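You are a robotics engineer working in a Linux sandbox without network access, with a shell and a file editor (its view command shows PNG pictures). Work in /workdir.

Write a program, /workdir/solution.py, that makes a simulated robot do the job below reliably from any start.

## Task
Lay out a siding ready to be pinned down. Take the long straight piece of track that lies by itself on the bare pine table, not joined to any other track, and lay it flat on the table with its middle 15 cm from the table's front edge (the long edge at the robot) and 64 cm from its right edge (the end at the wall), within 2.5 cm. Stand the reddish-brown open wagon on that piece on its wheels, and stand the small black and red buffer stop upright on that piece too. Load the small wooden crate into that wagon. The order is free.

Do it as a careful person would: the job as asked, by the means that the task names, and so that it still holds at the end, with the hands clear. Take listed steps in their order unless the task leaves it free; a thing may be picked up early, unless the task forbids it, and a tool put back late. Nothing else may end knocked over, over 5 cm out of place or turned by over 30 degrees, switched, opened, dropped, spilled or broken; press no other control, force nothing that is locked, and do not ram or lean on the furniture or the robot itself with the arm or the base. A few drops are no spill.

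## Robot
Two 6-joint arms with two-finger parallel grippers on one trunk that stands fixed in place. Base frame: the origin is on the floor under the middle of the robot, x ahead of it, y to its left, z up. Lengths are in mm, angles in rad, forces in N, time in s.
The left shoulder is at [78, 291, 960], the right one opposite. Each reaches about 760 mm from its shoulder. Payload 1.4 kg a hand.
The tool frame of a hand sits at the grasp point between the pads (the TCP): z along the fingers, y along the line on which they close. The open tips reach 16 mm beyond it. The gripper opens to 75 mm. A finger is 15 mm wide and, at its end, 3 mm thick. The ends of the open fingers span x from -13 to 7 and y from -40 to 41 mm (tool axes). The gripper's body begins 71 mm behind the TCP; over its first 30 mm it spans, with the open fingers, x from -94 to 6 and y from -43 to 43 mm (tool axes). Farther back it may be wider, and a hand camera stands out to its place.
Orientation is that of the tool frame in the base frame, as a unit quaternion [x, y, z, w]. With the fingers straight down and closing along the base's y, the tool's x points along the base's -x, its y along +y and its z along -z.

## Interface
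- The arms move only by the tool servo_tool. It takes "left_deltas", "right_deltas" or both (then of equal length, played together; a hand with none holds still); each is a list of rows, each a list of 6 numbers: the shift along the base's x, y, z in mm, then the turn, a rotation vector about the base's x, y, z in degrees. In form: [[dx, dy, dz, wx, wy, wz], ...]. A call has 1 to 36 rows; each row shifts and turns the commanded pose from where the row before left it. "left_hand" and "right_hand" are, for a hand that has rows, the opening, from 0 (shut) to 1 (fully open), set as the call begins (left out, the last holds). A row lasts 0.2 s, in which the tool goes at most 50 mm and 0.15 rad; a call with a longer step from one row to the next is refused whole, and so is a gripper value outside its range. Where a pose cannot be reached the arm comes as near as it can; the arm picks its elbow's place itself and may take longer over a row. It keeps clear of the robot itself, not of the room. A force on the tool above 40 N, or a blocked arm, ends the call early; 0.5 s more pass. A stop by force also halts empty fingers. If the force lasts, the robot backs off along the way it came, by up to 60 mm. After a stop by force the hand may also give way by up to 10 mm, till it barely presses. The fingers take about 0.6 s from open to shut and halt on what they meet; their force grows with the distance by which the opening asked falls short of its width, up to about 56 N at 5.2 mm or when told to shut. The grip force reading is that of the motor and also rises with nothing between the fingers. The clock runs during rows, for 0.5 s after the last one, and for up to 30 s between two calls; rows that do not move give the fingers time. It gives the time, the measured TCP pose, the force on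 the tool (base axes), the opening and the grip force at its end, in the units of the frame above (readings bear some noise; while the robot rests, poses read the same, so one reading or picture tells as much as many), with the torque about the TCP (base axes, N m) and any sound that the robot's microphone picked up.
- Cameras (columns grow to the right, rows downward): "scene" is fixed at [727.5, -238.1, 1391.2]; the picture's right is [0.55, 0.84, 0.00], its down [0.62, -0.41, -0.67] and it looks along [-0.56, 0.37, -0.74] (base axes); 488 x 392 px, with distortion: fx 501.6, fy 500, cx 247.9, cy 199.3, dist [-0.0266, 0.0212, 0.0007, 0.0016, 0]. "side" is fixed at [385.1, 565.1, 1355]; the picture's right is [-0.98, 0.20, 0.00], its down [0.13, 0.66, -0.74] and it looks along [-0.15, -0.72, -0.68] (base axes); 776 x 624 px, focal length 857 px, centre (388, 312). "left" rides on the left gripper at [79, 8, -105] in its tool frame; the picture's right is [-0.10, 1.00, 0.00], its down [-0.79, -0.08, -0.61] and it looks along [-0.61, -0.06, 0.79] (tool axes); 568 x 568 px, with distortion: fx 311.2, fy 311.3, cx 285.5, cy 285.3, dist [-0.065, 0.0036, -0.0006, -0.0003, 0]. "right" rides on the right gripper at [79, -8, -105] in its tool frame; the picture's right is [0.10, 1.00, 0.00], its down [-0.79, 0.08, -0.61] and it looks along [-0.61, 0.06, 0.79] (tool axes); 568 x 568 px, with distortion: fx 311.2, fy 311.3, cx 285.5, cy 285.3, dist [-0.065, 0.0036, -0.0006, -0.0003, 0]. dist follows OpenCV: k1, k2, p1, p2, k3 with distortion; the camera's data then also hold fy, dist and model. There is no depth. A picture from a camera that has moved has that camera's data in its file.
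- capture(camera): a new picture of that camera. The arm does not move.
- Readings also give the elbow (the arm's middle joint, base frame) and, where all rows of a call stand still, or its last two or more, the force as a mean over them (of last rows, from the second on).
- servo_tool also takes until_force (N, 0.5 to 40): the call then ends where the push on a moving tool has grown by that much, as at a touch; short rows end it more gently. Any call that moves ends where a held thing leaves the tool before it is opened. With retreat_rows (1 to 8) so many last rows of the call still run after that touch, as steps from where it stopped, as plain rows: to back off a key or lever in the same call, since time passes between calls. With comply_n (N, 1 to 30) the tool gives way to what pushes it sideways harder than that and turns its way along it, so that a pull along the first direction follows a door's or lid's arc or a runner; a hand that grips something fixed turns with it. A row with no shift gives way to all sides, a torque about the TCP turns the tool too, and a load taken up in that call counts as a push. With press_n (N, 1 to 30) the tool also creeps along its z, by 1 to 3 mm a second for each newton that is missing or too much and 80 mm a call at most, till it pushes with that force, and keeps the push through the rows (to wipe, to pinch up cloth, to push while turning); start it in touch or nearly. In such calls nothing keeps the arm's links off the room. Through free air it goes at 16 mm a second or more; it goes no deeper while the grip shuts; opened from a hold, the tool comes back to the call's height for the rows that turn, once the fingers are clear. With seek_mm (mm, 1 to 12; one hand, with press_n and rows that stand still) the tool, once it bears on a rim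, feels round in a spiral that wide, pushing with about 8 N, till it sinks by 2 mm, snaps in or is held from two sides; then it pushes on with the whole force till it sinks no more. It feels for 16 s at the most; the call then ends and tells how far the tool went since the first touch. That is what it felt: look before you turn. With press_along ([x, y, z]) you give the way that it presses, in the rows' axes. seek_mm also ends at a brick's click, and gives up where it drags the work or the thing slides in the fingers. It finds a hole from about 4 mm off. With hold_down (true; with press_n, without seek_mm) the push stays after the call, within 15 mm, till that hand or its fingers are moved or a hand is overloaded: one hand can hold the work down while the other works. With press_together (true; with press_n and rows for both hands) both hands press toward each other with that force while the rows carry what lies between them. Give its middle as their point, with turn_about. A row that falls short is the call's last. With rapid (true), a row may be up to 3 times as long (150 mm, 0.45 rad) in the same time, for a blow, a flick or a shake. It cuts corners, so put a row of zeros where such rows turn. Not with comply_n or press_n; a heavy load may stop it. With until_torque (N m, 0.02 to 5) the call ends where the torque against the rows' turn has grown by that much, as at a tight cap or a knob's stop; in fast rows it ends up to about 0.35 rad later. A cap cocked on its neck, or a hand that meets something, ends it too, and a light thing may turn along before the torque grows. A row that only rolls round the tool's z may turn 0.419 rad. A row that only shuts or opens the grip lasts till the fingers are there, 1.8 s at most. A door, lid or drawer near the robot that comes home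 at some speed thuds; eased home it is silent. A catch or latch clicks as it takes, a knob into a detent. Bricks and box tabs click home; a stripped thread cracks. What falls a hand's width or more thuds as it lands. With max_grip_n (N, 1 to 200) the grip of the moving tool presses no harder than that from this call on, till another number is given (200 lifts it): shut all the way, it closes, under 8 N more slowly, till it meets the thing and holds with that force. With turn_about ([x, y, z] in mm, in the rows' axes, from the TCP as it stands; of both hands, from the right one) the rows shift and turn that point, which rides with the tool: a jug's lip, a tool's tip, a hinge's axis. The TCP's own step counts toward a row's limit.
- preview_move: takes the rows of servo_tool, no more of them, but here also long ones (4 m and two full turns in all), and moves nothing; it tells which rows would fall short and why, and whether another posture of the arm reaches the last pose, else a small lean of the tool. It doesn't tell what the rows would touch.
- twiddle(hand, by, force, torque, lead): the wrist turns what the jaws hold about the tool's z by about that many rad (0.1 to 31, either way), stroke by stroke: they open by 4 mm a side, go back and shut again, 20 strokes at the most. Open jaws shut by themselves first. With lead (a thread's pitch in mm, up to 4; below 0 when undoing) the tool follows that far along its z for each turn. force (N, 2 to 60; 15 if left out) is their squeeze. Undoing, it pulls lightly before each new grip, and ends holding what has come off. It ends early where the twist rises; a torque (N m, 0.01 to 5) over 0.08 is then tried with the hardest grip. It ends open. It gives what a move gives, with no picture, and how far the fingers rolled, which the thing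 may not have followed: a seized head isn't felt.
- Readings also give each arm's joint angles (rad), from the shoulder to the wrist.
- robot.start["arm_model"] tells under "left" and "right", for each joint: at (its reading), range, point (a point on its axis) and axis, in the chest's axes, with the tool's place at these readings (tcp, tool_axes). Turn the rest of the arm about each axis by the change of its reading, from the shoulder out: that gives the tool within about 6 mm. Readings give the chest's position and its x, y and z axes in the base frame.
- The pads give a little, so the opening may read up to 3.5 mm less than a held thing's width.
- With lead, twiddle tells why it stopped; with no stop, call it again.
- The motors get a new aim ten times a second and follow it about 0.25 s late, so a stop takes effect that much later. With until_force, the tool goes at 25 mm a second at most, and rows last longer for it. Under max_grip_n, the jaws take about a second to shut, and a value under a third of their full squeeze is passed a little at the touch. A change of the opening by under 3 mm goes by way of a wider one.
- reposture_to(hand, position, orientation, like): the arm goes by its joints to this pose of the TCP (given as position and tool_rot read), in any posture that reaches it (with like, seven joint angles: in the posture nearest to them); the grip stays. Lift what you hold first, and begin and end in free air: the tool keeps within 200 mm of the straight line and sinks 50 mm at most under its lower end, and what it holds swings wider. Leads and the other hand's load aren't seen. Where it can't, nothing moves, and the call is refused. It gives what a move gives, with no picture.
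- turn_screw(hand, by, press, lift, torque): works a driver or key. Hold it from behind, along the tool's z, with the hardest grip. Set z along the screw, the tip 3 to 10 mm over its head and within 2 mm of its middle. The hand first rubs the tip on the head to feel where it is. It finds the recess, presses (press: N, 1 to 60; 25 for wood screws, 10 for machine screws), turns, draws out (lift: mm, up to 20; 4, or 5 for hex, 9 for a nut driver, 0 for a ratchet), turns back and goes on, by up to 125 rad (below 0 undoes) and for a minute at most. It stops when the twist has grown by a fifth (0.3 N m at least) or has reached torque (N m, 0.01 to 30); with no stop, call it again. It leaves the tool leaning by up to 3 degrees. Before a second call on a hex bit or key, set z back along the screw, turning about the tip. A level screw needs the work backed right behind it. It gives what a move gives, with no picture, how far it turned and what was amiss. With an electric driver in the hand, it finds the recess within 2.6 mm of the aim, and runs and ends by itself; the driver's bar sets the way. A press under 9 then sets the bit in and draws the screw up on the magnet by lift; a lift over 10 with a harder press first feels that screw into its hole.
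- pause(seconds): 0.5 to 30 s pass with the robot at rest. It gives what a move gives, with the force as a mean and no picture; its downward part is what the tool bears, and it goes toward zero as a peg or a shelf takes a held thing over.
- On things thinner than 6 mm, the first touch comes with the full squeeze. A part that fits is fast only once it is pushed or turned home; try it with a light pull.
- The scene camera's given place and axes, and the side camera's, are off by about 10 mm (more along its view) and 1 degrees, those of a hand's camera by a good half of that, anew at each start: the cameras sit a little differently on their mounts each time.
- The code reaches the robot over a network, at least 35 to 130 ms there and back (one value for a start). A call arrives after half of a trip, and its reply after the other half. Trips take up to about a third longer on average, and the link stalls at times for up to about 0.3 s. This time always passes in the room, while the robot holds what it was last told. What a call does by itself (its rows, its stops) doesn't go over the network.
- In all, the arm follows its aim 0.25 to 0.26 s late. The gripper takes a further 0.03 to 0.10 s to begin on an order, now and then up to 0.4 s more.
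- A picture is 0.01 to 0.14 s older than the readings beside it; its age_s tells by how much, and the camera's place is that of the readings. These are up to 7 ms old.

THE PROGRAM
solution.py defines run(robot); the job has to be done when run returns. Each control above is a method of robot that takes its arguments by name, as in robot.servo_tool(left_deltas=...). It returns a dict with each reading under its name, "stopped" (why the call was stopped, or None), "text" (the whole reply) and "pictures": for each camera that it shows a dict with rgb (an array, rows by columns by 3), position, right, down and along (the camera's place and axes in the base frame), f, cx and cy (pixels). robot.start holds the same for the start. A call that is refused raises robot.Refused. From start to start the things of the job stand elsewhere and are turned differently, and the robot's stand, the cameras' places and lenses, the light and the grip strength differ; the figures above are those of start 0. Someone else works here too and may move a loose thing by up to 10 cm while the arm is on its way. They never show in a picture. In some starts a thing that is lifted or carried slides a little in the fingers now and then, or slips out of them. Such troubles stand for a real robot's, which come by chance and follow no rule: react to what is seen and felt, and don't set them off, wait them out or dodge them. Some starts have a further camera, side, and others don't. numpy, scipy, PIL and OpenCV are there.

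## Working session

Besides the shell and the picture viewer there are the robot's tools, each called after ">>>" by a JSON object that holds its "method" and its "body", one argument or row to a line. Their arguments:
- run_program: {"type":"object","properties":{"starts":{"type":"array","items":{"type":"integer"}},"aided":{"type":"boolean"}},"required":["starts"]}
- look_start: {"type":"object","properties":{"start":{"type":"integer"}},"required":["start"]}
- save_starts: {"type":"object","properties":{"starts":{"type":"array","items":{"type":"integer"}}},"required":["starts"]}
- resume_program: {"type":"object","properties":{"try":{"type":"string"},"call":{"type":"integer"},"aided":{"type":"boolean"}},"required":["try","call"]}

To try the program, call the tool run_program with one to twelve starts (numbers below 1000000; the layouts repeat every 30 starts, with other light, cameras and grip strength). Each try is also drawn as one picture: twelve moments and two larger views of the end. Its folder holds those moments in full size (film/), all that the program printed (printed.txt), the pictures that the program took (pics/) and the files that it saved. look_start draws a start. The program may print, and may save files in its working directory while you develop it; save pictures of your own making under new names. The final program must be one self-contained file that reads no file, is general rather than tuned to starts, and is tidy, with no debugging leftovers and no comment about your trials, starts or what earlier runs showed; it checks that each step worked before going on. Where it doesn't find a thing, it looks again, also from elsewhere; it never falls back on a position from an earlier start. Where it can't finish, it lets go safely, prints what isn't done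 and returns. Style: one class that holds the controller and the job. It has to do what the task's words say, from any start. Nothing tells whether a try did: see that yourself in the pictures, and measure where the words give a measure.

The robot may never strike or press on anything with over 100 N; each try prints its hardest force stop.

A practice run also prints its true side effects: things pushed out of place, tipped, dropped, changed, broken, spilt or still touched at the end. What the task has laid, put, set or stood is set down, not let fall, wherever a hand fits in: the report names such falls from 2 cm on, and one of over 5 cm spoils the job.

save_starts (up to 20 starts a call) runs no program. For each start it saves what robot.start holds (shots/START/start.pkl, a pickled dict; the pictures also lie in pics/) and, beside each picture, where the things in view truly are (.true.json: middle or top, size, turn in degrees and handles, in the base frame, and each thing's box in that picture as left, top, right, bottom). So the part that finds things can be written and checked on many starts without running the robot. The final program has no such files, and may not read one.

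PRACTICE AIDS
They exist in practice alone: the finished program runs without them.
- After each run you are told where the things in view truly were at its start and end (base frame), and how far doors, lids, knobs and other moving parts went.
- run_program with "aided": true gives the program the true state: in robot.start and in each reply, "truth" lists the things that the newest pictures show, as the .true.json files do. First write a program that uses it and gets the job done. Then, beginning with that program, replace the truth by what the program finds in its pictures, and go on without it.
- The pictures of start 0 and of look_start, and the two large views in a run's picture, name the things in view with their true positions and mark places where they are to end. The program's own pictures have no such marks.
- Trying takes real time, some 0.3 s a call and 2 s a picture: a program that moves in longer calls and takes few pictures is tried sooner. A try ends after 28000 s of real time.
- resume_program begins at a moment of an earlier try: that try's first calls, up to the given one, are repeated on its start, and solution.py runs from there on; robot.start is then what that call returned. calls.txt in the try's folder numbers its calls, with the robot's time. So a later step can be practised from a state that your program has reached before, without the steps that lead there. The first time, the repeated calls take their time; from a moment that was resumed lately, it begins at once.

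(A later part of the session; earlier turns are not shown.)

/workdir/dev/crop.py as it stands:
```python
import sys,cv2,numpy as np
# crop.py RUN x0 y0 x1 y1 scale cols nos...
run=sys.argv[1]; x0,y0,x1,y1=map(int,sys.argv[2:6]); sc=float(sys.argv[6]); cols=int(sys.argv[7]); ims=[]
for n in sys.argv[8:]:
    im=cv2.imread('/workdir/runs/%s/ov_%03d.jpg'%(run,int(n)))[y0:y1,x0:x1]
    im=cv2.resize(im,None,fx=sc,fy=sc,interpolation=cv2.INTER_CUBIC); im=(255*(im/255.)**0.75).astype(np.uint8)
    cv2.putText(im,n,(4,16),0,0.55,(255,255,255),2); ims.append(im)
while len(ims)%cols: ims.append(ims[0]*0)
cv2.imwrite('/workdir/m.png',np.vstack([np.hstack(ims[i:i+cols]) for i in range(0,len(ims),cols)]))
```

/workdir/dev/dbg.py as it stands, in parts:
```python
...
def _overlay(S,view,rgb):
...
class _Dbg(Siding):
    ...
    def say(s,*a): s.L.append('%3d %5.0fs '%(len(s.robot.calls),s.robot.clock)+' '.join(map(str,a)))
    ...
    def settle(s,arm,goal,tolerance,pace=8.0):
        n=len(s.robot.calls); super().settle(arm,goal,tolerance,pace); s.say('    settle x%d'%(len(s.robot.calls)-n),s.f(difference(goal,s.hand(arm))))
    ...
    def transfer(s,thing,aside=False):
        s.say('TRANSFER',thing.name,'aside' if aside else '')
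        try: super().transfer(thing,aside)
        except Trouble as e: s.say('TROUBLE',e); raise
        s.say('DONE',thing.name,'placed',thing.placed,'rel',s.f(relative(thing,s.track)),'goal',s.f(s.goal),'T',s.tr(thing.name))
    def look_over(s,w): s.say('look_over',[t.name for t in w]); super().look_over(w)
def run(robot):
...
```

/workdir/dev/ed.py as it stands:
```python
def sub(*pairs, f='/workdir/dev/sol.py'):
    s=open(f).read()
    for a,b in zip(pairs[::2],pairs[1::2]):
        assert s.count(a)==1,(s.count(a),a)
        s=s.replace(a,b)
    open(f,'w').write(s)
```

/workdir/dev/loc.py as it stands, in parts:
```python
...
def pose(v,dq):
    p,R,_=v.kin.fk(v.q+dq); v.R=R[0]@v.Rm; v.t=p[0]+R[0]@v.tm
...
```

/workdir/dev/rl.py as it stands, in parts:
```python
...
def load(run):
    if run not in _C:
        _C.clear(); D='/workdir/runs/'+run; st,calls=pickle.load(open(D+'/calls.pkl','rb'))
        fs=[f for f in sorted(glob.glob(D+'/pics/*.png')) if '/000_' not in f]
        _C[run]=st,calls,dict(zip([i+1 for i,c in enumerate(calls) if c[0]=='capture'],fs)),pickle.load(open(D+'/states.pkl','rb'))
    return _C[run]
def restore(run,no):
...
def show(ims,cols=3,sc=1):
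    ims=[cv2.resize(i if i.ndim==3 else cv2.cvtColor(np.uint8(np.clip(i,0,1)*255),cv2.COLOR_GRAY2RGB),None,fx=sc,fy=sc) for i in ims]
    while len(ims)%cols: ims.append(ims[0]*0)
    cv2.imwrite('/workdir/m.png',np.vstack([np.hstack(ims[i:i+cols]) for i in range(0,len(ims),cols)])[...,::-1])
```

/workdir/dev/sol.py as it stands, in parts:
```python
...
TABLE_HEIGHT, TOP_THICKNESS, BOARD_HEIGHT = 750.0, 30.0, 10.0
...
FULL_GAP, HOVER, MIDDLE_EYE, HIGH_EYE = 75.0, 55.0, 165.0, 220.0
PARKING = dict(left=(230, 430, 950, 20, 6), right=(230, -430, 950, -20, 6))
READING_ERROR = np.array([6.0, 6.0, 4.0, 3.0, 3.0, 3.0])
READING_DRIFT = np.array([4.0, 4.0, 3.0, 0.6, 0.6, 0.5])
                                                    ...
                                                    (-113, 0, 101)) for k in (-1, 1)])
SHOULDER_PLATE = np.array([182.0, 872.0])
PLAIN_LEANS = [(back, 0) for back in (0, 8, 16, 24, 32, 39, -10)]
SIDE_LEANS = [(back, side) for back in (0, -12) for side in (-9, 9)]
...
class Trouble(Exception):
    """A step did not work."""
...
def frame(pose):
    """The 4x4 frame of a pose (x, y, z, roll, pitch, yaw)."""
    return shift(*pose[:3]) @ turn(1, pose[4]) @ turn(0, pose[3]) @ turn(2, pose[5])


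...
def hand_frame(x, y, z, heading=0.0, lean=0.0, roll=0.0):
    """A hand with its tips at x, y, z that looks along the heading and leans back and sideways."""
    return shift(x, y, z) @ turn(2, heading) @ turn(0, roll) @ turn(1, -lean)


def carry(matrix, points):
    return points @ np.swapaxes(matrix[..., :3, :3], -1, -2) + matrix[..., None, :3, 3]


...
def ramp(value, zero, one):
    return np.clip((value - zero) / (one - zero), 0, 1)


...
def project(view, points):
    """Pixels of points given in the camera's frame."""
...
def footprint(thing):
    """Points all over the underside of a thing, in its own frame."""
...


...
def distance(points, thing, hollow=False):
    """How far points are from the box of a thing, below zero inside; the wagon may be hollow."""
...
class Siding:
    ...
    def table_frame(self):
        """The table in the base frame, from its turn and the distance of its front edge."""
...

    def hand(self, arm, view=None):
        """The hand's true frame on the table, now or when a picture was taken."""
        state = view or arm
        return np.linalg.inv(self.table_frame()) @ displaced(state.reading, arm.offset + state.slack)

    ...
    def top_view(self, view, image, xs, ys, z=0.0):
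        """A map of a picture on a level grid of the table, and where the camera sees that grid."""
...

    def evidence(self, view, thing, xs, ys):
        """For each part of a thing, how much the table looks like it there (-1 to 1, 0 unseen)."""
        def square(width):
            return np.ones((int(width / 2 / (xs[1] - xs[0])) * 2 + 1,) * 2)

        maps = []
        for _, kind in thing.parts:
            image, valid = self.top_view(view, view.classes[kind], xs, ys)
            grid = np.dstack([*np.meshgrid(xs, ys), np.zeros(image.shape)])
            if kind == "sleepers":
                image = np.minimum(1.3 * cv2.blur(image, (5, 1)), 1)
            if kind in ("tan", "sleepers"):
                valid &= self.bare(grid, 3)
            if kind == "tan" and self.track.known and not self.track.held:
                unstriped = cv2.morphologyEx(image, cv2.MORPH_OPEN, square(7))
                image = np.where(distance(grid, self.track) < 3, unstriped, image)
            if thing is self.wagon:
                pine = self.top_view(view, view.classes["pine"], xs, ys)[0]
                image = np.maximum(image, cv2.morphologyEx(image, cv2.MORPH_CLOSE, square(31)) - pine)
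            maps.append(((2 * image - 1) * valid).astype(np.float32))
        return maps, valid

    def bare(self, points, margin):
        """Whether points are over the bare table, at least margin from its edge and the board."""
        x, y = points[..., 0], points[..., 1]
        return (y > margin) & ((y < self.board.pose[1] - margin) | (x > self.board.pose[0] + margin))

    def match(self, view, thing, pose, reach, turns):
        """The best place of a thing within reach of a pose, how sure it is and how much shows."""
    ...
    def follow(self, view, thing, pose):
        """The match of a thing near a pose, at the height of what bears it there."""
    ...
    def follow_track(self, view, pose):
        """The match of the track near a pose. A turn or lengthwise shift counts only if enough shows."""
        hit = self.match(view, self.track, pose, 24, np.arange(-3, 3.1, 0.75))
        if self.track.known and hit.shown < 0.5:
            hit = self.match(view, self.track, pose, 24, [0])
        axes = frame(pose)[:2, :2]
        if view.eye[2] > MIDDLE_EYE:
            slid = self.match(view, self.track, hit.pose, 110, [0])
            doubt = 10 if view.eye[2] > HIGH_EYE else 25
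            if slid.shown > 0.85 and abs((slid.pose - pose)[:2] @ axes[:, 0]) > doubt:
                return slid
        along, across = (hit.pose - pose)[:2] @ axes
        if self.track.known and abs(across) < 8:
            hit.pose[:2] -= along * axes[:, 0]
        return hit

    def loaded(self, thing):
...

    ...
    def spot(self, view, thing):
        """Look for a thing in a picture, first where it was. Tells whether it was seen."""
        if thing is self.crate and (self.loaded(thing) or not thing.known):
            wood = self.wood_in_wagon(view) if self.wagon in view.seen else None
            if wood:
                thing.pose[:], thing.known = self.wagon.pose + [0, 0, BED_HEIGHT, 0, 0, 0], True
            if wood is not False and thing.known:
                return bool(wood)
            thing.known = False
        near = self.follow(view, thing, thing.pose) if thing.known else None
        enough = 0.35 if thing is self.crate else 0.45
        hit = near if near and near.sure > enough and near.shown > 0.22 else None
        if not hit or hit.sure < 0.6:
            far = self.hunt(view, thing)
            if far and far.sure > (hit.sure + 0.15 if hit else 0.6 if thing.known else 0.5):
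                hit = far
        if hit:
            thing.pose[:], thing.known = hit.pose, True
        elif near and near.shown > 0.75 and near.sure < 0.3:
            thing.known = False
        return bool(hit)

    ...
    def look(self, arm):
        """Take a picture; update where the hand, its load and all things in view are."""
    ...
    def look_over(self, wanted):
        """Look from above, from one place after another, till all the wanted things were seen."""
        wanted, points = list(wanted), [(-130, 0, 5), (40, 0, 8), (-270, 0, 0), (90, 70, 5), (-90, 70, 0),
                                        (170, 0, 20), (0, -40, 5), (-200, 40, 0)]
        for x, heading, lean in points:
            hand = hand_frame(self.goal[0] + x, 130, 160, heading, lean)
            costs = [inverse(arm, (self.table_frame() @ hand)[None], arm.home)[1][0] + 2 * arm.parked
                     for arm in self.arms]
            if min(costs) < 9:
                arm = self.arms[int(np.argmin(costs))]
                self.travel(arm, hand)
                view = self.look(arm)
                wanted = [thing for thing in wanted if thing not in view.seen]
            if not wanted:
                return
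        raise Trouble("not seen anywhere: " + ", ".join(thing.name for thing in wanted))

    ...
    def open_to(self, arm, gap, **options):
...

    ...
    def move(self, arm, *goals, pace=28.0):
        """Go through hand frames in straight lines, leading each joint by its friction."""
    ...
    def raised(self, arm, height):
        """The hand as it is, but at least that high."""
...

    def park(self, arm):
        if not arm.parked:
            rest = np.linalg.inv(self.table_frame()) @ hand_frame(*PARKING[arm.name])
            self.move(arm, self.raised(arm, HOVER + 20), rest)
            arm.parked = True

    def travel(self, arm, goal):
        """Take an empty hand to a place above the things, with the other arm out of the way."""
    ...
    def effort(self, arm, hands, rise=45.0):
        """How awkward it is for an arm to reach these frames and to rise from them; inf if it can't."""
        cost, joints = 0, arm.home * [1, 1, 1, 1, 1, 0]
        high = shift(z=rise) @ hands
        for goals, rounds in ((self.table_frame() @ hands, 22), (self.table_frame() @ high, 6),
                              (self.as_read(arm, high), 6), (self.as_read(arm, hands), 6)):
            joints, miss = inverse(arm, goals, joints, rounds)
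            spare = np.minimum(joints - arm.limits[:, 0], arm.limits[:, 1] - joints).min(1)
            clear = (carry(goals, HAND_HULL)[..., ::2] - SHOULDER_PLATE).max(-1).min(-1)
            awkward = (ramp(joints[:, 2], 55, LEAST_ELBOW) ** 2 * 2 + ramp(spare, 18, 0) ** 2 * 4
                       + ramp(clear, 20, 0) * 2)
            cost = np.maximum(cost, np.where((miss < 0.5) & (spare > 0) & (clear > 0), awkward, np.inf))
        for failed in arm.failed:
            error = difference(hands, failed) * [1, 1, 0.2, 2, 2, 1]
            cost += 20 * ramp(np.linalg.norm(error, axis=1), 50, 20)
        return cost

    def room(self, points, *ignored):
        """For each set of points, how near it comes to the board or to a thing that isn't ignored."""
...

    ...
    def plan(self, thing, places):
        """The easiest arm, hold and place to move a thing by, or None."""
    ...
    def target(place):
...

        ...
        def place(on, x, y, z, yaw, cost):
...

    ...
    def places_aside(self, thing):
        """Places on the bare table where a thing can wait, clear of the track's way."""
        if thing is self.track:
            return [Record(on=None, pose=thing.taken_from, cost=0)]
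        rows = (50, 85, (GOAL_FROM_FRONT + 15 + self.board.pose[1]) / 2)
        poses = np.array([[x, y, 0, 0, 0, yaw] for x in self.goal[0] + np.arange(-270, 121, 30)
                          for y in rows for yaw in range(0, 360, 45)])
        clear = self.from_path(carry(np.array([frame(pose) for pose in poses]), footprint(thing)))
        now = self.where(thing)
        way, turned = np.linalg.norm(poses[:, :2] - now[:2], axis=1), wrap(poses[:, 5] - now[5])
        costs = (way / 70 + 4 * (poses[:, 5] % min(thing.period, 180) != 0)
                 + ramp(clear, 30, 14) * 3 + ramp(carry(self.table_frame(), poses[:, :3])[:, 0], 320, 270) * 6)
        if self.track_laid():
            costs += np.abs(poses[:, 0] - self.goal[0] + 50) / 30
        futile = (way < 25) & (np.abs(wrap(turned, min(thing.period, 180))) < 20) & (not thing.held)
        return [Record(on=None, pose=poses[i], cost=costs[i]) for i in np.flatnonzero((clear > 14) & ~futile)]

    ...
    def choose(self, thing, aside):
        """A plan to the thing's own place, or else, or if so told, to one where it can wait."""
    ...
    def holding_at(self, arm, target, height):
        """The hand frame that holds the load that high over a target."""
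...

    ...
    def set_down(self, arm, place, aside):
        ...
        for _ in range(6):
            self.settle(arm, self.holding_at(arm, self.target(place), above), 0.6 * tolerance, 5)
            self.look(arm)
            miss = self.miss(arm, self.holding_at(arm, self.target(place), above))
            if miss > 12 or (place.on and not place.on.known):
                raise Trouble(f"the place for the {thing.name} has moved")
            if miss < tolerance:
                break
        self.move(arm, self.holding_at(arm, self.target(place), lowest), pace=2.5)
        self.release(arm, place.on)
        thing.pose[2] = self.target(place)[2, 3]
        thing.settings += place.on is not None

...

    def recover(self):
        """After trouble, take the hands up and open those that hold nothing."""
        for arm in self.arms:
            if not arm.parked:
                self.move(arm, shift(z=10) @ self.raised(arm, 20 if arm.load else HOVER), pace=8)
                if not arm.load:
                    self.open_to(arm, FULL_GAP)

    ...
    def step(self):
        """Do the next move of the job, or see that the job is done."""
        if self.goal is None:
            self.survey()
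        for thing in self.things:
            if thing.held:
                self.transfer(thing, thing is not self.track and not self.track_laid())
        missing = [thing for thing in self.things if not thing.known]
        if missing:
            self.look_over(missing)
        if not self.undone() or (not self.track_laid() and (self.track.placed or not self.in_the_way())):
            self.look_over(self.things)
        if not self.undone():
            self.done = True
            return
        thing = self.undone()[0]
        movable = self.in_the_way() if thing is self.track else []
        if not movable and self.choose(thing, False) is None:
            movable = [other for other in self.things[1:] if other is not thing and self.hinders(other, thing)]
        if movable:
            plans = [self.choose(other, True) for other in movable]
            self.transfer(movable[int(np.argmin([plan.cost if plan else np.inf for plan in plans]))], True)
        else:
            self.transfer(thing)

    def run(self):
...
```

```bash
cd /workdir/dev; sed -n '/^128.*TRANSFER/,/^175/p' ../runs/023_start35/log.txt | cut -c1-220; cat > e18.py <<'EOF'
from rl import *
ims=[]
for run,no in [a.split(':') for a in sys.argv[1:]]:
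    S,arm=restore(run,int(no)); v=S.look(arm); im=_overlay(S,v,S.rgb); im=(255*(im/255.)**0.6).astype(np.uint8)
    T=v.from_table@np.linalg.inv(S.table_frame())
    for x,z,col in ((160,805,(255,0,0)),(160,850,(0,0,255))):
        P=carry(T,np.array([[x,y,z] for y in range(-400,401,10)],float)); P=P[P[:,2]>20]
        if len(P)>1: cv2.polylines(im,[np.int32(np.clip(project(v,P),-2e3,2e3)*16)],False,col,1,cv2.LINE_AA,4)
    cv2.putText(im,no,(4,16),0,0.55,(255,255,255),2); ims.append(im)
show(ims,3,0.85)
EOF
python3 e18.py 023_start35:130 023_start35:134 023_start35:138 023_start34:67 023_start34:167 023_start34:71
```

```text
128   236s TRANSFER buffer stop 
130   241s   look l tip 33.6 174.0 62.1  tr(302.6 150.6 0.5) wa(307.3 150.1 -180.7) bu(25.3 162.1 243.2) p84b88t85w26b80 T trk(303 290) 
130   241s grasp buffer stop left cost 3.6 hold -12.4 0.0 9.5 0.0 -10.0 180.0 gap 50.0 to track -130.0 0.0 5.2 0.0 0.0 180.0
133   247s     settle x2 0.6 0.7 0.0 0.2 -0.2 -0.1
134   247s   look l tip 30.1 173.6 23.7  tr(302.6 149.8 0.3) p107b33t84 T trk(303 290) 
134   247s TROUBLE the buffer stop has moved
136   251s TRANSFER buffer stop 
138   252s   look l tip 31.3 174.4 55.5  tr(302.6 149.7 0.3) cr(389.3 219.8 4.2) p114b75t88c6 T trk(303 290) 
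138   252s TROUBLE the buffer stop is not where it was
140   255s look_over ['buffer stop']
142   259s   look l tip 174.1 124.3 160.0  tr(302.6 149.6 0.2) wa(308.3 149.0 -179.6) cr(389.3 219.8 4.2) f109p29b93b12t136w53c3 T trk(303 290) 
145   270s   look r tip 337.1 128.9 163.2  tr(302.6 149.8 0.1) wa(305.9 149.1 -179.9) cr(392.1 220.8 -1.5) f92p40b93b46t83w99c24 T trk(303 290) 
148   281s   look l tip 32.8 131.3 159.7  tr(302.6 149.2 -0.0) wa(308.5 149.3 -179.6) p80b91t63w28 T trk(303 290) 
151   291s   look r tip 395.1 129.2 162.0  tr(302.5 149.9 0.2) wa(306.8 149.4 -179.6) cr(391.5 220.6 -1.0) f22p73b90b39r12t145w84c19 T trk(303 290) 
153   294s   look r tip 211.8 132.0 160.0  tr(302.5 149.8 0.2) wa(300.3 149.4 -179.8) cr(384.8 220.9 -0.5) f28p72b107t151w70c18 T trk(303 290) 
155   298s   look r tip 466.6 132.5 160.1  cr(392.2 219.9 1.0) f93p73b38b20r51c19 T trk(303 290) 
158   310s   look l tip 301.6 133.7 160.7  tr(302.5 149.7 0.3) wa(306.1 149.2 -179.1) cr(392.4 220.0 -4.2) f148p33b46b15t125w88c29 T trk(303 290) 
160   315s   look l tip 104.5 123.3 159.0  tr(302.5 152.3 1.5) wa(307.8 149.2 -180.3) cr(396.2 222.6 -16.3) f129p80b124t61w18c12 T trk(303 290) 
162   318s look_over ['buffer stop']
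164   320s   look l tip 174.4 134.5 161.6  tr(302.6 149.6 0.2) wa(308.2 149.3 -179.4) cr(393.0 218.5 -3.9) f101p31b91b13t136w54c9 T trk(303 290) 
167   331s   look r tip 347.0 128.7 161.6  tr(302.5 150.1 0.0) wa(305.9 149.2 -180.1) cr(392.3 220.7 1.6) f93p44b89b46t70w96c26 T trk(303 290) 
170   342s   look l tip 32.0 126.9 159.3  tr(302.5 149.7 0.2) wa(308.7 149.2 -179.9) p80b92t64w28 T trk(303 290) 
173   352s   look r tip 393.6 128.3 163.3  tr(302.5 150.0 0.2) wa(306.8 149.5 -179.5) cr(391.1 220.1 -5.6) f23p73b89b39r13t146w81c16 T trk(303 290) 
175   355s   look r tip 211.5 131.8 160.3  tr(302.5 149.8 0.2) wa(299.8 149.3 -179.7) cr(385.4 220.0 0.1) f28p71b105t150w70c11 T trk(303 290) Traceback (most recent call last):
  File "/workdir/dev/e18.py", line 4, in <module>
    S,arm=restore(run,int(no)); v=S.look(arm); im=_overlay(S,v,S.rgb); im=(255*(im/255.)**0.6).astype(np.uint8)
                                                  ^^^^^^^^
NameError: name '_overlay' is not defined
```

View /workdir/m.png

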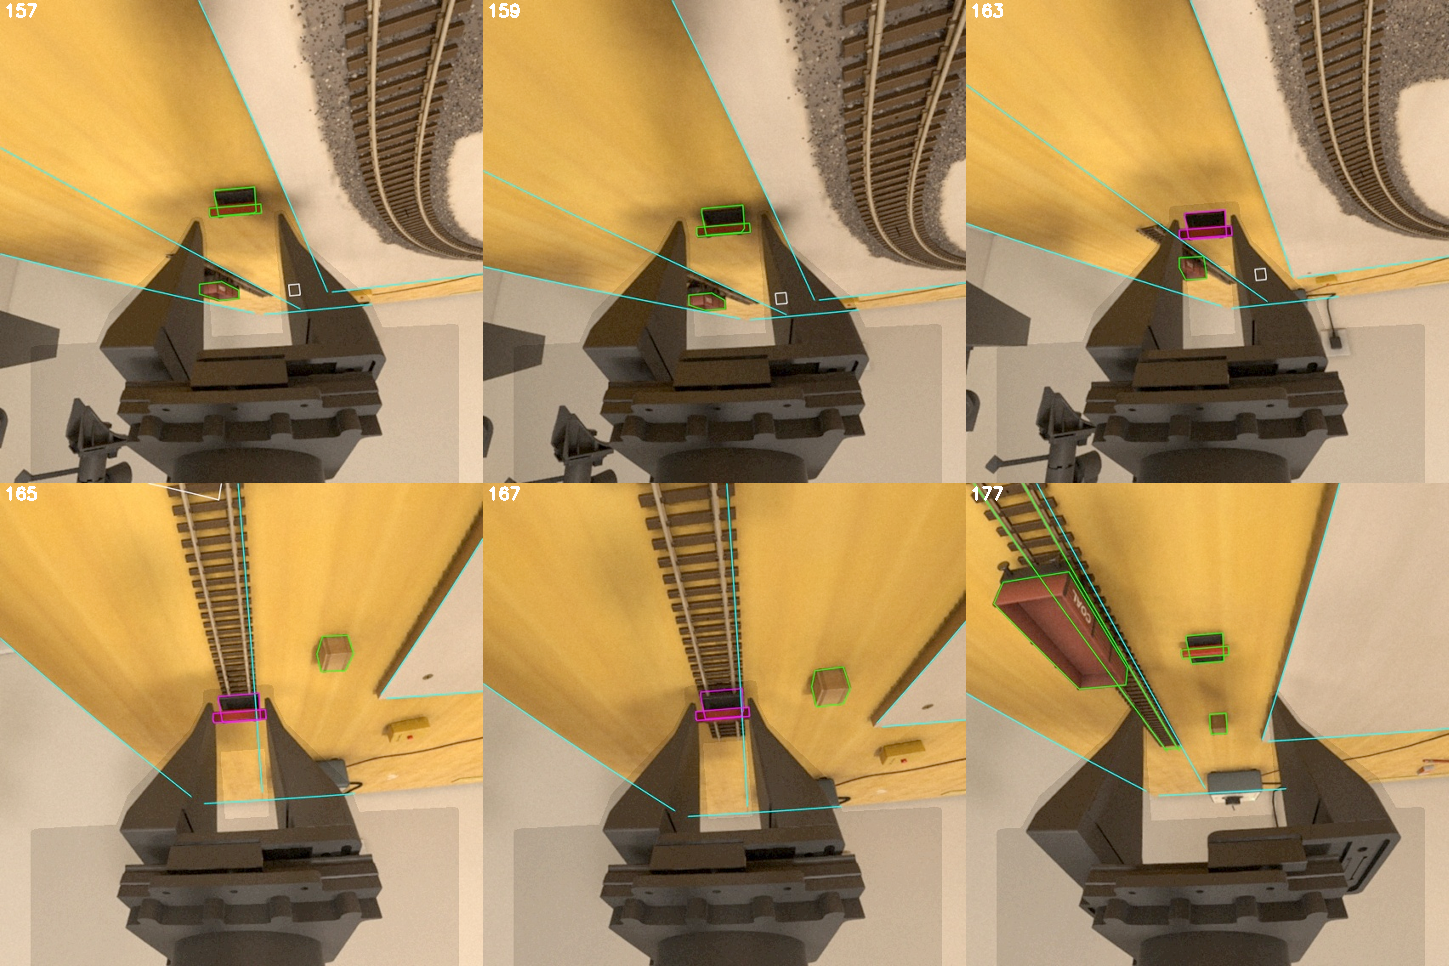

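```bash
cd /workdir/dev; sed -i '1a from rl import _overlay' e18.py; python3 e18.py 023_start35:130 023_start35:134 023_start35:148 023_start34:67 023_start34:167 023_start34:71
```

```text
(no output)
```

View /workdir/m.png

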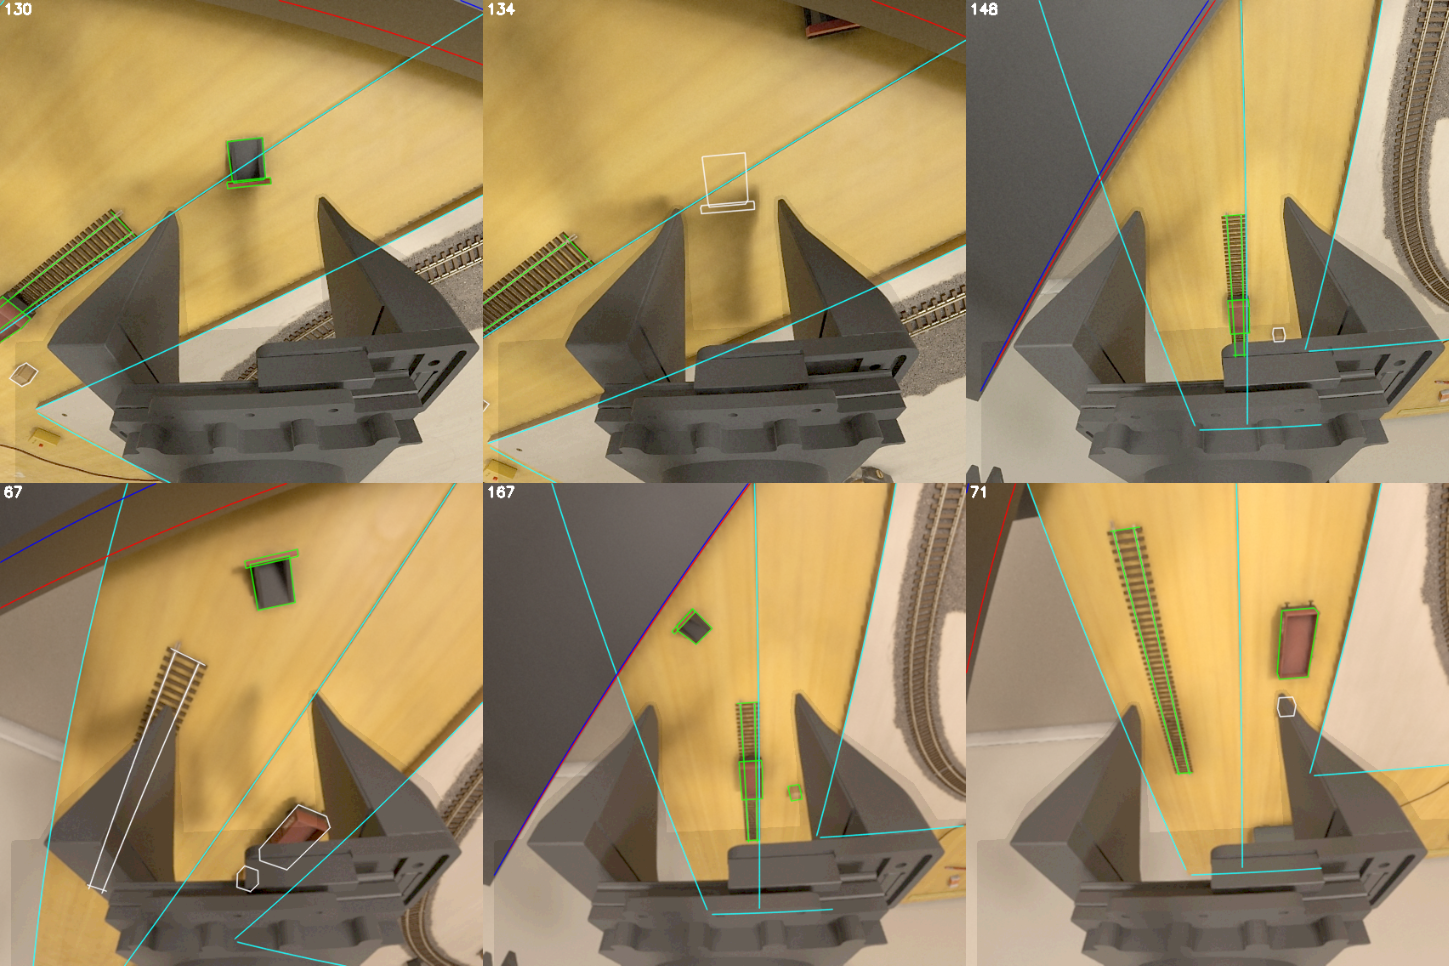

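```bash
cd /workdir/dev; sed -i 's/((160,805,(255,0,0)),(160,850,(0,0,255)))/((160,790,(255,0,0)),(160,780,(0,255,0)),(160,840,(0,0,255)))/' e18.py; python3 e18.py 023_start35:130 023_start35:134 023_start35:148 023_start34:67 023_start35:160 023_start35:153
```

```text
(no output)
```

View /workdir/m.png

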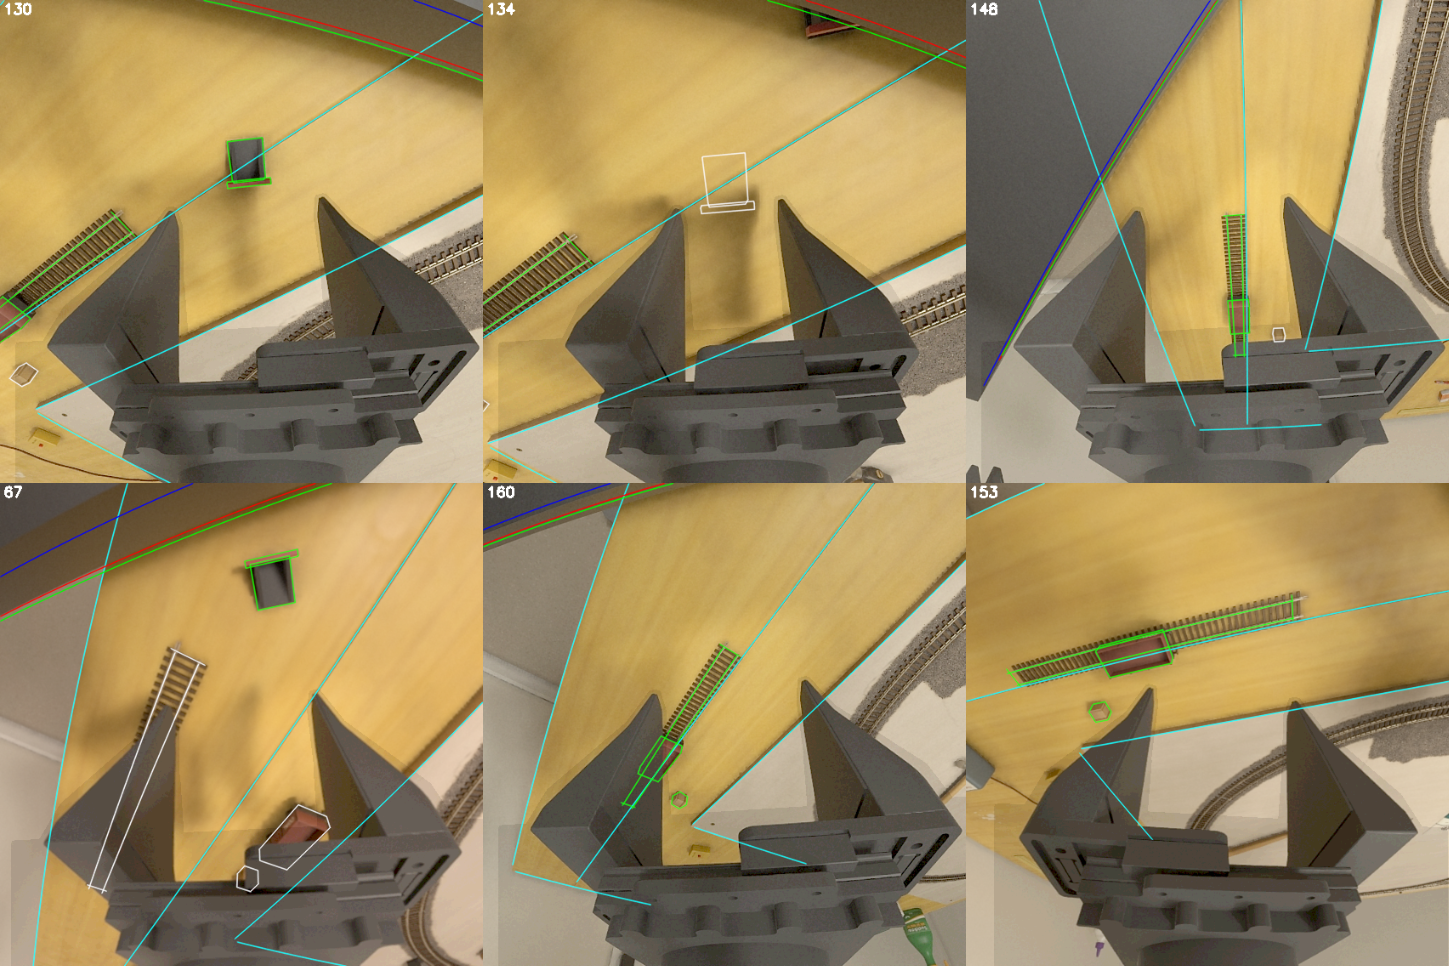

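```bash
cd /workdir/dev; cat > p.py <<'EOF'
from ed import sub
sub('''SHOULDER_PLATE = np.array([182.0, 872.0])
''','''PLATE_FRONT, PLATE_HEIGHTS = 162.0, (30.0, 92.0)
PLATE_CLEARANCE = np.array([182.0, 872.0])
''',
'''[..., ::2] - SHOULDER_PLATE)''','''[..., ::2] - PLATE_CLEARANCE)''',
'''    def hand(self, arm, view=None):
''','''    def in_base(self, points):
        """The x and y in the base frame of points on the table."""
        return carry(self.table_frame(), np.atleast_2d(points)[..., :3])[..., :2].reshape(*points.shape[:-1], 2)

    def from_base(self, *post):
        """A hand frame on the table, given by its place and heading in the base frame."""
        return np.linalg.inv(self.table_frame()) @ hand_frame(*post)

    def hand(self, arm, view=None):
''',
'''            rest = np.linalg.inv(self.table_frame()) @ hand_frame(*PARKING[arm.name])
            self.move(arm, self.raised(arm, HOVER + 20), rest)
''','''            self.move(arm, self.raised(arm, HOVER + 20), self.from_base(*PARKING[arm.name]))
''',
'''ramp(carry(self.table_frame(), poses[:, :3])[:, 0], 320, 270) * 6)''','''ramp(self.in_base(poses)[:, 0], 320, 270) * 6)''',
'''        maps = []
        for _, kind in thing.parts:
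            image, valid = self.top_view(view, view.classes[kind], xs, ys)
            grid = np.dstack([*np.meshgrid(xs, ys), np.zeros(image.shape)])
''','''        grid = np.dstack([*np.meshgrid(xs, ys), np.zeros((len(ys), len(xs)))])
        maps, in_sight = [], self.in_sight(view, grid)
        for _, kind in thing.parts:
            image, valid = self.top_view(view, view.classes[kind], xs, ys)
            valid &= in_sight
''',
'''    def bare(self, points, margin):
''','''    def in_sight(self, view, points):
        """Whether points on the table are neither far off at a flat angle nor behind the shoulder plate."""
        ahead, eye_ahead = self.in_base(points)[..., 0], self.in_base(view.eye)[0]
        clear = np.linalg.norm((points - view.eye)[..., :2], axis=-1) < max(210, 2.3 * view.eye[2])
        for height in PLATE_HEIGHTS:
            clear &= ahead + (eye_ahead - ahead) * min(height / view.eye[2], 1) > PLATE_FRONT
        return clear

    def bare(self, points, margin):
''',
'''        hit = self.match(view, self.track, pose, 24, np.arange(-3, 3.1, 0.75))
        if self.track.known and hit.shown < 0.5:
            hit = self.match(view, self.track, pose, 24, [0])
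        axes = frame(pose)[:2, :2]
        if view.eye[2] > MIDDLE_EYE:
            slid = self.match(view, self.track, hit.pose, 110, [0])
            doubt = 10 if view.eye[2] > HIGH_EYE else 25
            if slid.shown > 0.85 and abs((slid.pose - pose)[:2] @ axes[:, 0]) > doubt:
                return slid
        along, across = (hit.pose - pose)[:2] @ axes
        if self.track.known and abs(across) < 8:
''','''        familiar = self.track.known or self.track.placed
        hit = self.match(view, self.track, pose, 24, np.arange(-3, 3.1, 0.75))
        if familiar and hit.shown < 0.5:
            hit = self.match(view, self.track, pose, 24, [0])
        last = self.track.pose if familiar else pose
        axes = frame(last)[:2, :2]
        if view.eye[2] > MIDDLE_EYE:
            slid = self.match(view, self.track, hit.pose, 110, [0])
            doubt = 10 if view.eye[2] > HIGH_EYE else 25
            if slid.shown > 0.85 and abs((slid.pose - last)[:2] @ axes[:, 0]) > doubt:
                return slid
        along, across = (hit.pose - last)[:2] @ axes
        if familiar and abs(across) < 8 and abs(along) < 40:
''',
'''        near = self.follow(view, thing, thing.pose) if thing.known else None
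''','''        expected = thing.known or (thing.placed and thing is not self.crate)
        near = self.follow(view, thing, thing.pose) if expected else None
''',
'''        wanted, points = list(wanted), [(-130, 0, 5), (40, 0, 8), (-270, 0, 0), (90, 70, 5), (-90, 70, 0),
                                        (170, 0, 20), (0, -40, 5), (-200, 40, 0)]
        for x, heading, lean in points:
            hand = hand_frame(self.goal[0] + x, 130, 160, heading, lean)
''','''        hands = [hand_frame(self.goal[0] + x, 130, 160, heading, lean) for x, heading, lean in LOOKOUTS]
        hands[3:3] = [self.from_base(275, y, TABLE_HEIGHT + 65, 0, -30) for y in (120, 240)]
        for hand in hands:
''',
'''READING_ERROR =''','''LOOKOUTS = [(-130, 0, 5), (40, 0, 8), (-270, 0, 0), (90, 70, 5), (-90, 70, 0), (170, 0, 20), (0, -40, 5),
            (-200, 40, 0)]
READING_ERROR =''',
'''        self.move(arm, self.holding_at(arm, self.target(place), lowest), pace=2.5)
''','''        for height in ((above + lowest) / 2, lowest) if place.on is self.wagon else (lowest,):
            self.move(arm, self.holding_at(arm, self.target(place), height), pace=2.5)
''',
'''    def recover(self):
''','''    def pull_out(self, thing):
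        """Drag a small thing away from the shoulder plate, which bars a proper hold on it."""
        def hand(x, aside, height):
            return self.from_base(x, self.in_base(thing.pose)[1] + aside, TABLE_HEIGHT + height, 0, -14)

        arm, x = self.left, max(self.in_base(thing.pose)[0] - 5, PLATE_FRONT + 3)
        self.travel(arm, hand(x + 60, 0, HOVER))
        self.open_to(arm, 60)
        self.settle(arm, hand(x + 50, 0, 25), 2)
        self.look(arm)
        if not thing.known:
            raise Trouble(f"the {thing.name} is not where it was")
        end = max((hand(max(x + 35, 235), aside, 2) for aside in (0, 35, -35, 70)),
                  key=lambda place: min(self.room(carry(place, footprint(thing) * 2), thing), 15))
        self.move(arm, hand(x + 5, 0, 7), pace=8)
        self.move(arm, hand(x, 0, 0), pace=3)
        thing.known = False
        self.open_to(arm, 0, max_grip_n=thing.force)
        self.move(arm, end, pace=8)
        self.open_to(arm, FULL_GAP)
        self.move(arm, self.raised(arm, HOVER), pace=8)
        self.look(arm)

    def recover(self):
''',
'''            self.transfer(movable[int(np.argmin([plan.cost if plan else np.inf for plan in plans]))], True)
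        else:
            self.transfer(thing)
''','''            thing = movable[int(np.argmin([plan.cost if plan else np.inf for plan in plans]))]
        if thing is self.stop and self.in_base(thing.pose)[0] < 250 and not self.choose(thing, bool(movable)):
            self.pull_out(thing)
        else:
            self.transfer(thing, bool(movable))
''',
)
sub('''    def look_over(s,w)''','''    def pull_out(s,t): s.say('TRANSFER pull_out'); super().pull_out(t)
    def look_over(s,w)''',f='dbg.py')
EOF
python3 p.py; cat > e19.py <<'EOF'
# replay all looks of runs with the present code; report where the outcome differs from the log
from rl import *
import re
for run in sys.argv[1:]:
    st,calls,fs,ST=load(run); log={int(l.split()[0]):l for l in open(f'../runs/{run}/log.txt') if '  look ' in l}
    for no in sorted(ST):
        if no not in log: continue
        S,arm=restore(run,no); b={t:(t.known,t.pose.copy()) for t in S.things}; v=S.look(arm)
        old={m[0]:np.array(m[1].split(),float) for m in re.findall(r' (tr|wa|bu|cr)\((.*?)\)',log[no])}; o=''
        for t in S.things:
            n=t.name[:2]
            if (t in v.seen)!=(n in old): o+=' %s %s'%(n,'NEW' if t in v.seen else 'gone(d%.0f e%.0f)'%(np.linalg.norm((t.pose-v.eye[0]*np.eye(6)[0]-v.eye[1]*np.eye(6)[1])[:2]),v.eye[2]))
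            elif n in old and np.abs(old[n][:2]-t.pose[:2]).max()>3: o+=' %s %s->%s'%(n,old[n][:2],t.pose[:2])
            if b[t][0] and not t.known: o+=' %s LOST'%n
        if o: print(run[-7:],no,o,flush=True)
EOF
(OMP_NUM_THREADS=1 python3 e19.py 023_start53 023_start34 023_start58 > o1.txt 2>&1 & OMP_NUM_THREADS=1 python3 e19.py 023_start31 023_start32 023_start33 023_start36 > o2.txt 2>&1; wait); cat o1.txt o2.txt
```

```text
start53 64  wa [429.3  67.6]->[439.78  67.21]
start53 69  wa [434.9  68.9]->[440.31  68.83]
start53 88  wa LOST
start53 153  tr gone(d414 e117) wa gone(d341 e117) cr gone(d484 e117)
start53 157  wa gone(d334 e83)
start53 159  wa gone(d368 e73)
start53 163  wa gone(d373 e115)
start53 165  tr NEW
start53 167  tr NEW
start53 169  tr NEW wa NEW cr gone(d272 e83)
start53 172  tr NEW wa NEW cr gone(d260 e99)
start53 177  tr [369.7 151.7]->[353.76 151.82]
start53 179  cr gone(d274 e101)
start53 184  wa [277.9 150.9]->[268.13 166.87] cr gone(d276 e68)
start53 186  wa gone(d138 e57) cr gone(d274 e57)
start53 190  tr NEW wa [277.3 151. ]->[267.73 161.81]
start53 316  bu gone(d345 e133)
start53 321  bu gone(d344 e136)
start34 60  bu gone(d273 e131)
start58 84  bu gone(d229 e113)
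start58 93  wa gone(d289 e118)
start31 61  tr NEW
start31 67  tr gone(d183 e80)
start31 69  tr gone(d185 e68)
start31 74  tr gone(d185 e95) cr gone(d234 e95)
start31 118  cr gone(d220 e93)
start32 29  wa gone(d213 e81)
start32 31  wa gone(d216 e67)
start32 35  wa gone(d217 e104)
start32 87  wa [433.3 226.1]->[436.66 230.56]
start32 90  wa gone(d146 e54)
start32 164  cr LOST
start32 174  wa gone(d236 e108)
start32 178  wa gone(d238 e101)
start32 182  wa gone(d237 e100)
start33 88  tr gone(d159 e87)
start33 91  tr gone(d159 e75)
start33 96  tr gone(d161 e107)
start33 200  tr gone(d219 e124)
start33 217  cr gone(d284 e131)
start33 219  cr [408.3 153. ]->[415.6  153.24]
start33 221  cr gone(d270 e125)
start33 226  cr LOST
start36 142  wa gone(d356 e151) cr gone(d372 e151)
start36 145  tr gone(d350 e121) cr gone(d378 e121)
start36 151  tr gone(d349 e146) cr gone(d376 e146)
```

```bash
cd /workdir/dev; cat > p.py <<'EOF'
from ed import sub
sub('''        """Whether points on the table are neither far off at a flat angle nor behind the shoulder plate."""
        ahead, eye_ahead = self.in_base(points)[..., 0], self.in_base(view.eye)[0]
        clear = np.linalg.norm((points - view.eye)[..., :2], axis=-1) < max(210, 2.3 * view.eye[2])
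        for height in PLATE_HEIGHTS:
            clear &= ahead + (eye_ahead - ahead) * min(height / view.eye[2], 1) > PLATE_FRONT
        return clear
''','''        """Whether the view of points on the table passes the robot's shoulder plate."""
        ahead, eye_ahead = self.in_base(points)[..., 0], self.in_base(view.eye)[0]
        return np.min([ahead + (eye_ahead - ahead) * min(height / view.eye[2], 1)
                       for height in PLATE_HEIGHTS], axis=0) > PLATE_FRONT
''',
'''        if thing is self.crate and (self.loaded(thing) or not thing.known):
''','''        if thing.known and distance(view.eye[None] * [1, 1, 0], thing)[0] > max(200, 2.2 * view.eye[2]):
            return False
        if thing is self.crate and (self.loaded(thing) or not thing.known):
''',
)
EOF
python3 p.py; sed -n '/^205.*DONE/,/^232/p' ../runs/023_start33/log.txt | cut -c1-220;  python3 crop.py 023_start33 0 0 568 568 0.85 3 205 207 217 219 221 226
```

```text
205   308s DONE buffer stop placed False rel -129.0 1.2 5.2 0.0 0.0 -174.6 goal 353.9 150.0 T stop rel -126.6 2.1 13.0 yaw 3 tilt 5
205   308s TRANSFER buffer stop 
207   310s   look l tip 239.7 149.9 59.2  tr(355.0 149.7 -0.1) wa(307.4 148.7 0.3) bu(225.3 151.5 -175.1) cr(411.9 221.8 1.2) f84p28b83t62w72b55c16 T trk(352 290) 
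207   310s grasp buffer stop left cost 1.1 hold -12.4 0.0 9.3 0.0 8.0 180.0 gap 50.0 to track -130.0 0.0 5.2 0.0 0.0 180.0
210   318s     settle x2 0.7 -0.0 1.2 0.1 -0.5 -0.2
211   318s   look l tip 236.9 153.5 27.7  tr(355.0 149.6 -0.1) wa(307.9 148.7 -0.3) bu(225.6 150.9 -172.7) f69p36b64t36w72b59 T trk(352 290) 
212   319s     settle x1 0.0 0.1 -0.2 0.3 0.1 0.2
213   319s   look l tip 237.9 152.2 14.2  tr(355.0 155.3 1.9) wa(308.0 148.7 -0.1) bu(225.5 151.3 -174.1) f63p40b51t28w65b63 T trk(352 290) 
215   323s   held gap 29.4 -12.1 -0.0 -5.8 0.0 7.8 180.0
216   324s     settle x1 -0.5 -0.9 0.5 -0.1 0.1 -0.0
217   324s   look l tip 237.2 153.2 24.9  tr(355.0 154.3 1.6) wa(308.2 148.6 -0.9) cr(415.6 153.2 0.7) HELD(-1.2 -0.2 -0.3 0.1 0.2 -0.1) at(225.0 151.4 17.0 0.3 0.1 -172.7) f77p41b71t34w45c4 T stop rel -127.3 2.8 25.0 ya
219   326s   look l tip 238.0 154.6 27.4  tr(355.1 150.1 0.0) wa(308.7 148.6 -0.9) cr(408.3 153.0 -10.9) HELD(-1.4 -0.1 0.1 0.0 -0.1 -0.0) at(225.5 154.0 20.0 0.0 -0.2 -177.8) f78p37b78t40w50c11 T stop rel -126.6 4.9 27.
220   327s     settle x1 0.4 0.5 0.3 0.1 0.1 -0.1
221   327s   look l tip 237.5 149.7 18.7  tr(355.1 150.0 -0.0) wa(308.4 148.2 -0.0) cr(408.3 153.0 -10.9) HELD(-1.3 -0.1 -0.1 0.1 0.1 -0.1) at(225.0 149.5 11.0 -0.0 0.1 -179.9) f74p39b69t32w55c3 T stop rel -126.6 0.7 18.
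222   329s   release at 226.3 150.1 6.2 0.0 -0.1 179.8 F [-0.8, 1.2, 3.0]
226   334s   look l tip 235.9 148.9 54.6  tr(355.1 149.6 -0.2) wa(308.3 148.7 -0.1) bu(227.4 148.9 174.8) f79p31b84t57w71b55 T trk(352 290) 
226   334s DONE buffer stop placed True rel -127.8 -1.1 5.2 0.0 0.0 175.0 goal 353.9 150.0 T stop rel -125.2 -0.7 13.0 yaw -3 tilt 4
226   334s look_over ['crate']
228   336s   look l tip 226.5 129.8 160.9  tr(355.1 149.7 -0.2) wa(308.7 148.2 -0.2) bu(228.5 148.4 176.7) f114p43b97b24t84w59b32 T trk(352 290) 
231   347s   look r tip 395.1 125.4 161.5  tr(355.1 149.6 -0.2) wa(308.7 147.9 -0.2) cr(413.2 221.4 -0.3) f92p40b91b48t112w50c24 T trk(352 290) 
231   347s TRANSFER crate 
233   353s   look r tip 417.6 219.8 57.6  tr(355.1 149.6 0.1) wa(309.3 147.5 0.0) cr(414.1 221.8 2.7) b127b19t167w52c37 T trk(352 290) 
233   353s grasp crate right cost 11.6 hold 0.0 0.0 12.7 24.0 -0.0 90.0 gap 38.0 to wagon 0.0 0.0 17.0 0.0 0.0 270.0
236   359s     settle x2 -0.7 0.2 -0.2 -0.2 -0.0 0.1
237   359s   look r tip 414.9 220.7 23.5  tr(355.1 148.8 0.1) cr(413.7 221.3 1.8) b111b16t285c38 T trk(352 290) 
238   361s     settle x1 0.5 0.2 0.4 0.0 0.3 -0.5
239   361s   look r tip 412.8 220.9 12.5  tr(355.1 148.3 0.2) cr(413.3 218.7 2.4) b102b14t346c37 T trk(352 290) 
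241   365s   held gap 17.4 -4.0 -0.0 -6.3 0.0 23.6 -90.0
242   367s     settle x1 1.0 1.1 1.3 0.6 -0.3 -0.1
243   367s   look r tip 411.3 219.0 53.1  tr(355.1 149.0 0.1) wa(308.6 147.0 0.2) HELD(0.0 0.0 0.0 0.0 0.0 0.0) at(411.3 217.9 45.8 -0.6 0.3 1.9) b118b33t192w56 T crate rel 56.6 70.7 54.0 yaw -88 tilt 1
245   374s   look r tip 307.2 154.0 57.6  tr(355.1 149.9 -0.3) wa(307.8 148.9 0.1) bu(228.1 149.5 174.2) HELD(0.0 0.0 0.0 0.0 0.0 0.0) at(306.1 154.0 50.2 -0.2 -0.3 -89.6) f84b86b59t19w82b54 T crate rel -45.3 4.2 58.0 ya
247   377s     settle x2 0.3 -0.8 -0.8 -0.1 0.3 -0.1
248   377s   look r tip 308.2 150.0 48.5  tr(355.1 150.1 -0.3) wa(309.3 149.3 0.2) bu(229.5 149.9 174.3) HELD(0.0 0.0 0.0 0.0 0.0 0.0) at(307.2 150.0 41.1 0.0 -0.3 -89.7) f80p13b80b58t19w68b71 T crate rel -45.3 0.0 49.0 
249   378s   release at 308.8 150.8 35.1 0.8 -0.1 -89.9 F [1.2, 1.4, 1.5]
253   382s   look r tip 310.3 148.7 57.7  tr(355.1 150.0 -0.4) wa(309.5 149.0 -0.3) bu(229.8 150.0 173.5) cr(310.2 149.3 0.2) f67p12b67b35r26t47w99b61 T trk(352 290) 
253   382s DONE crate placed True rel -44.9 -1.0 22.2 0.0 0.0 0.5 goal 353.9 150.0 T crate rel -41.7 0.7 32.0 yaw 3 tilt 0
253   382s look_over ['track', 'wagon', 'buffer stop', 'crate']
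255   384s   look r tip 226.3 130.9 162.9  tr(355.1 149.7 -0.2) wa(308.5 148.2 -0.2) bu(228.5 148.1 176.6) cr(308.5 148.0 -0.3) f92p40b101b20t86w64b37 T trk(352 290) 
```

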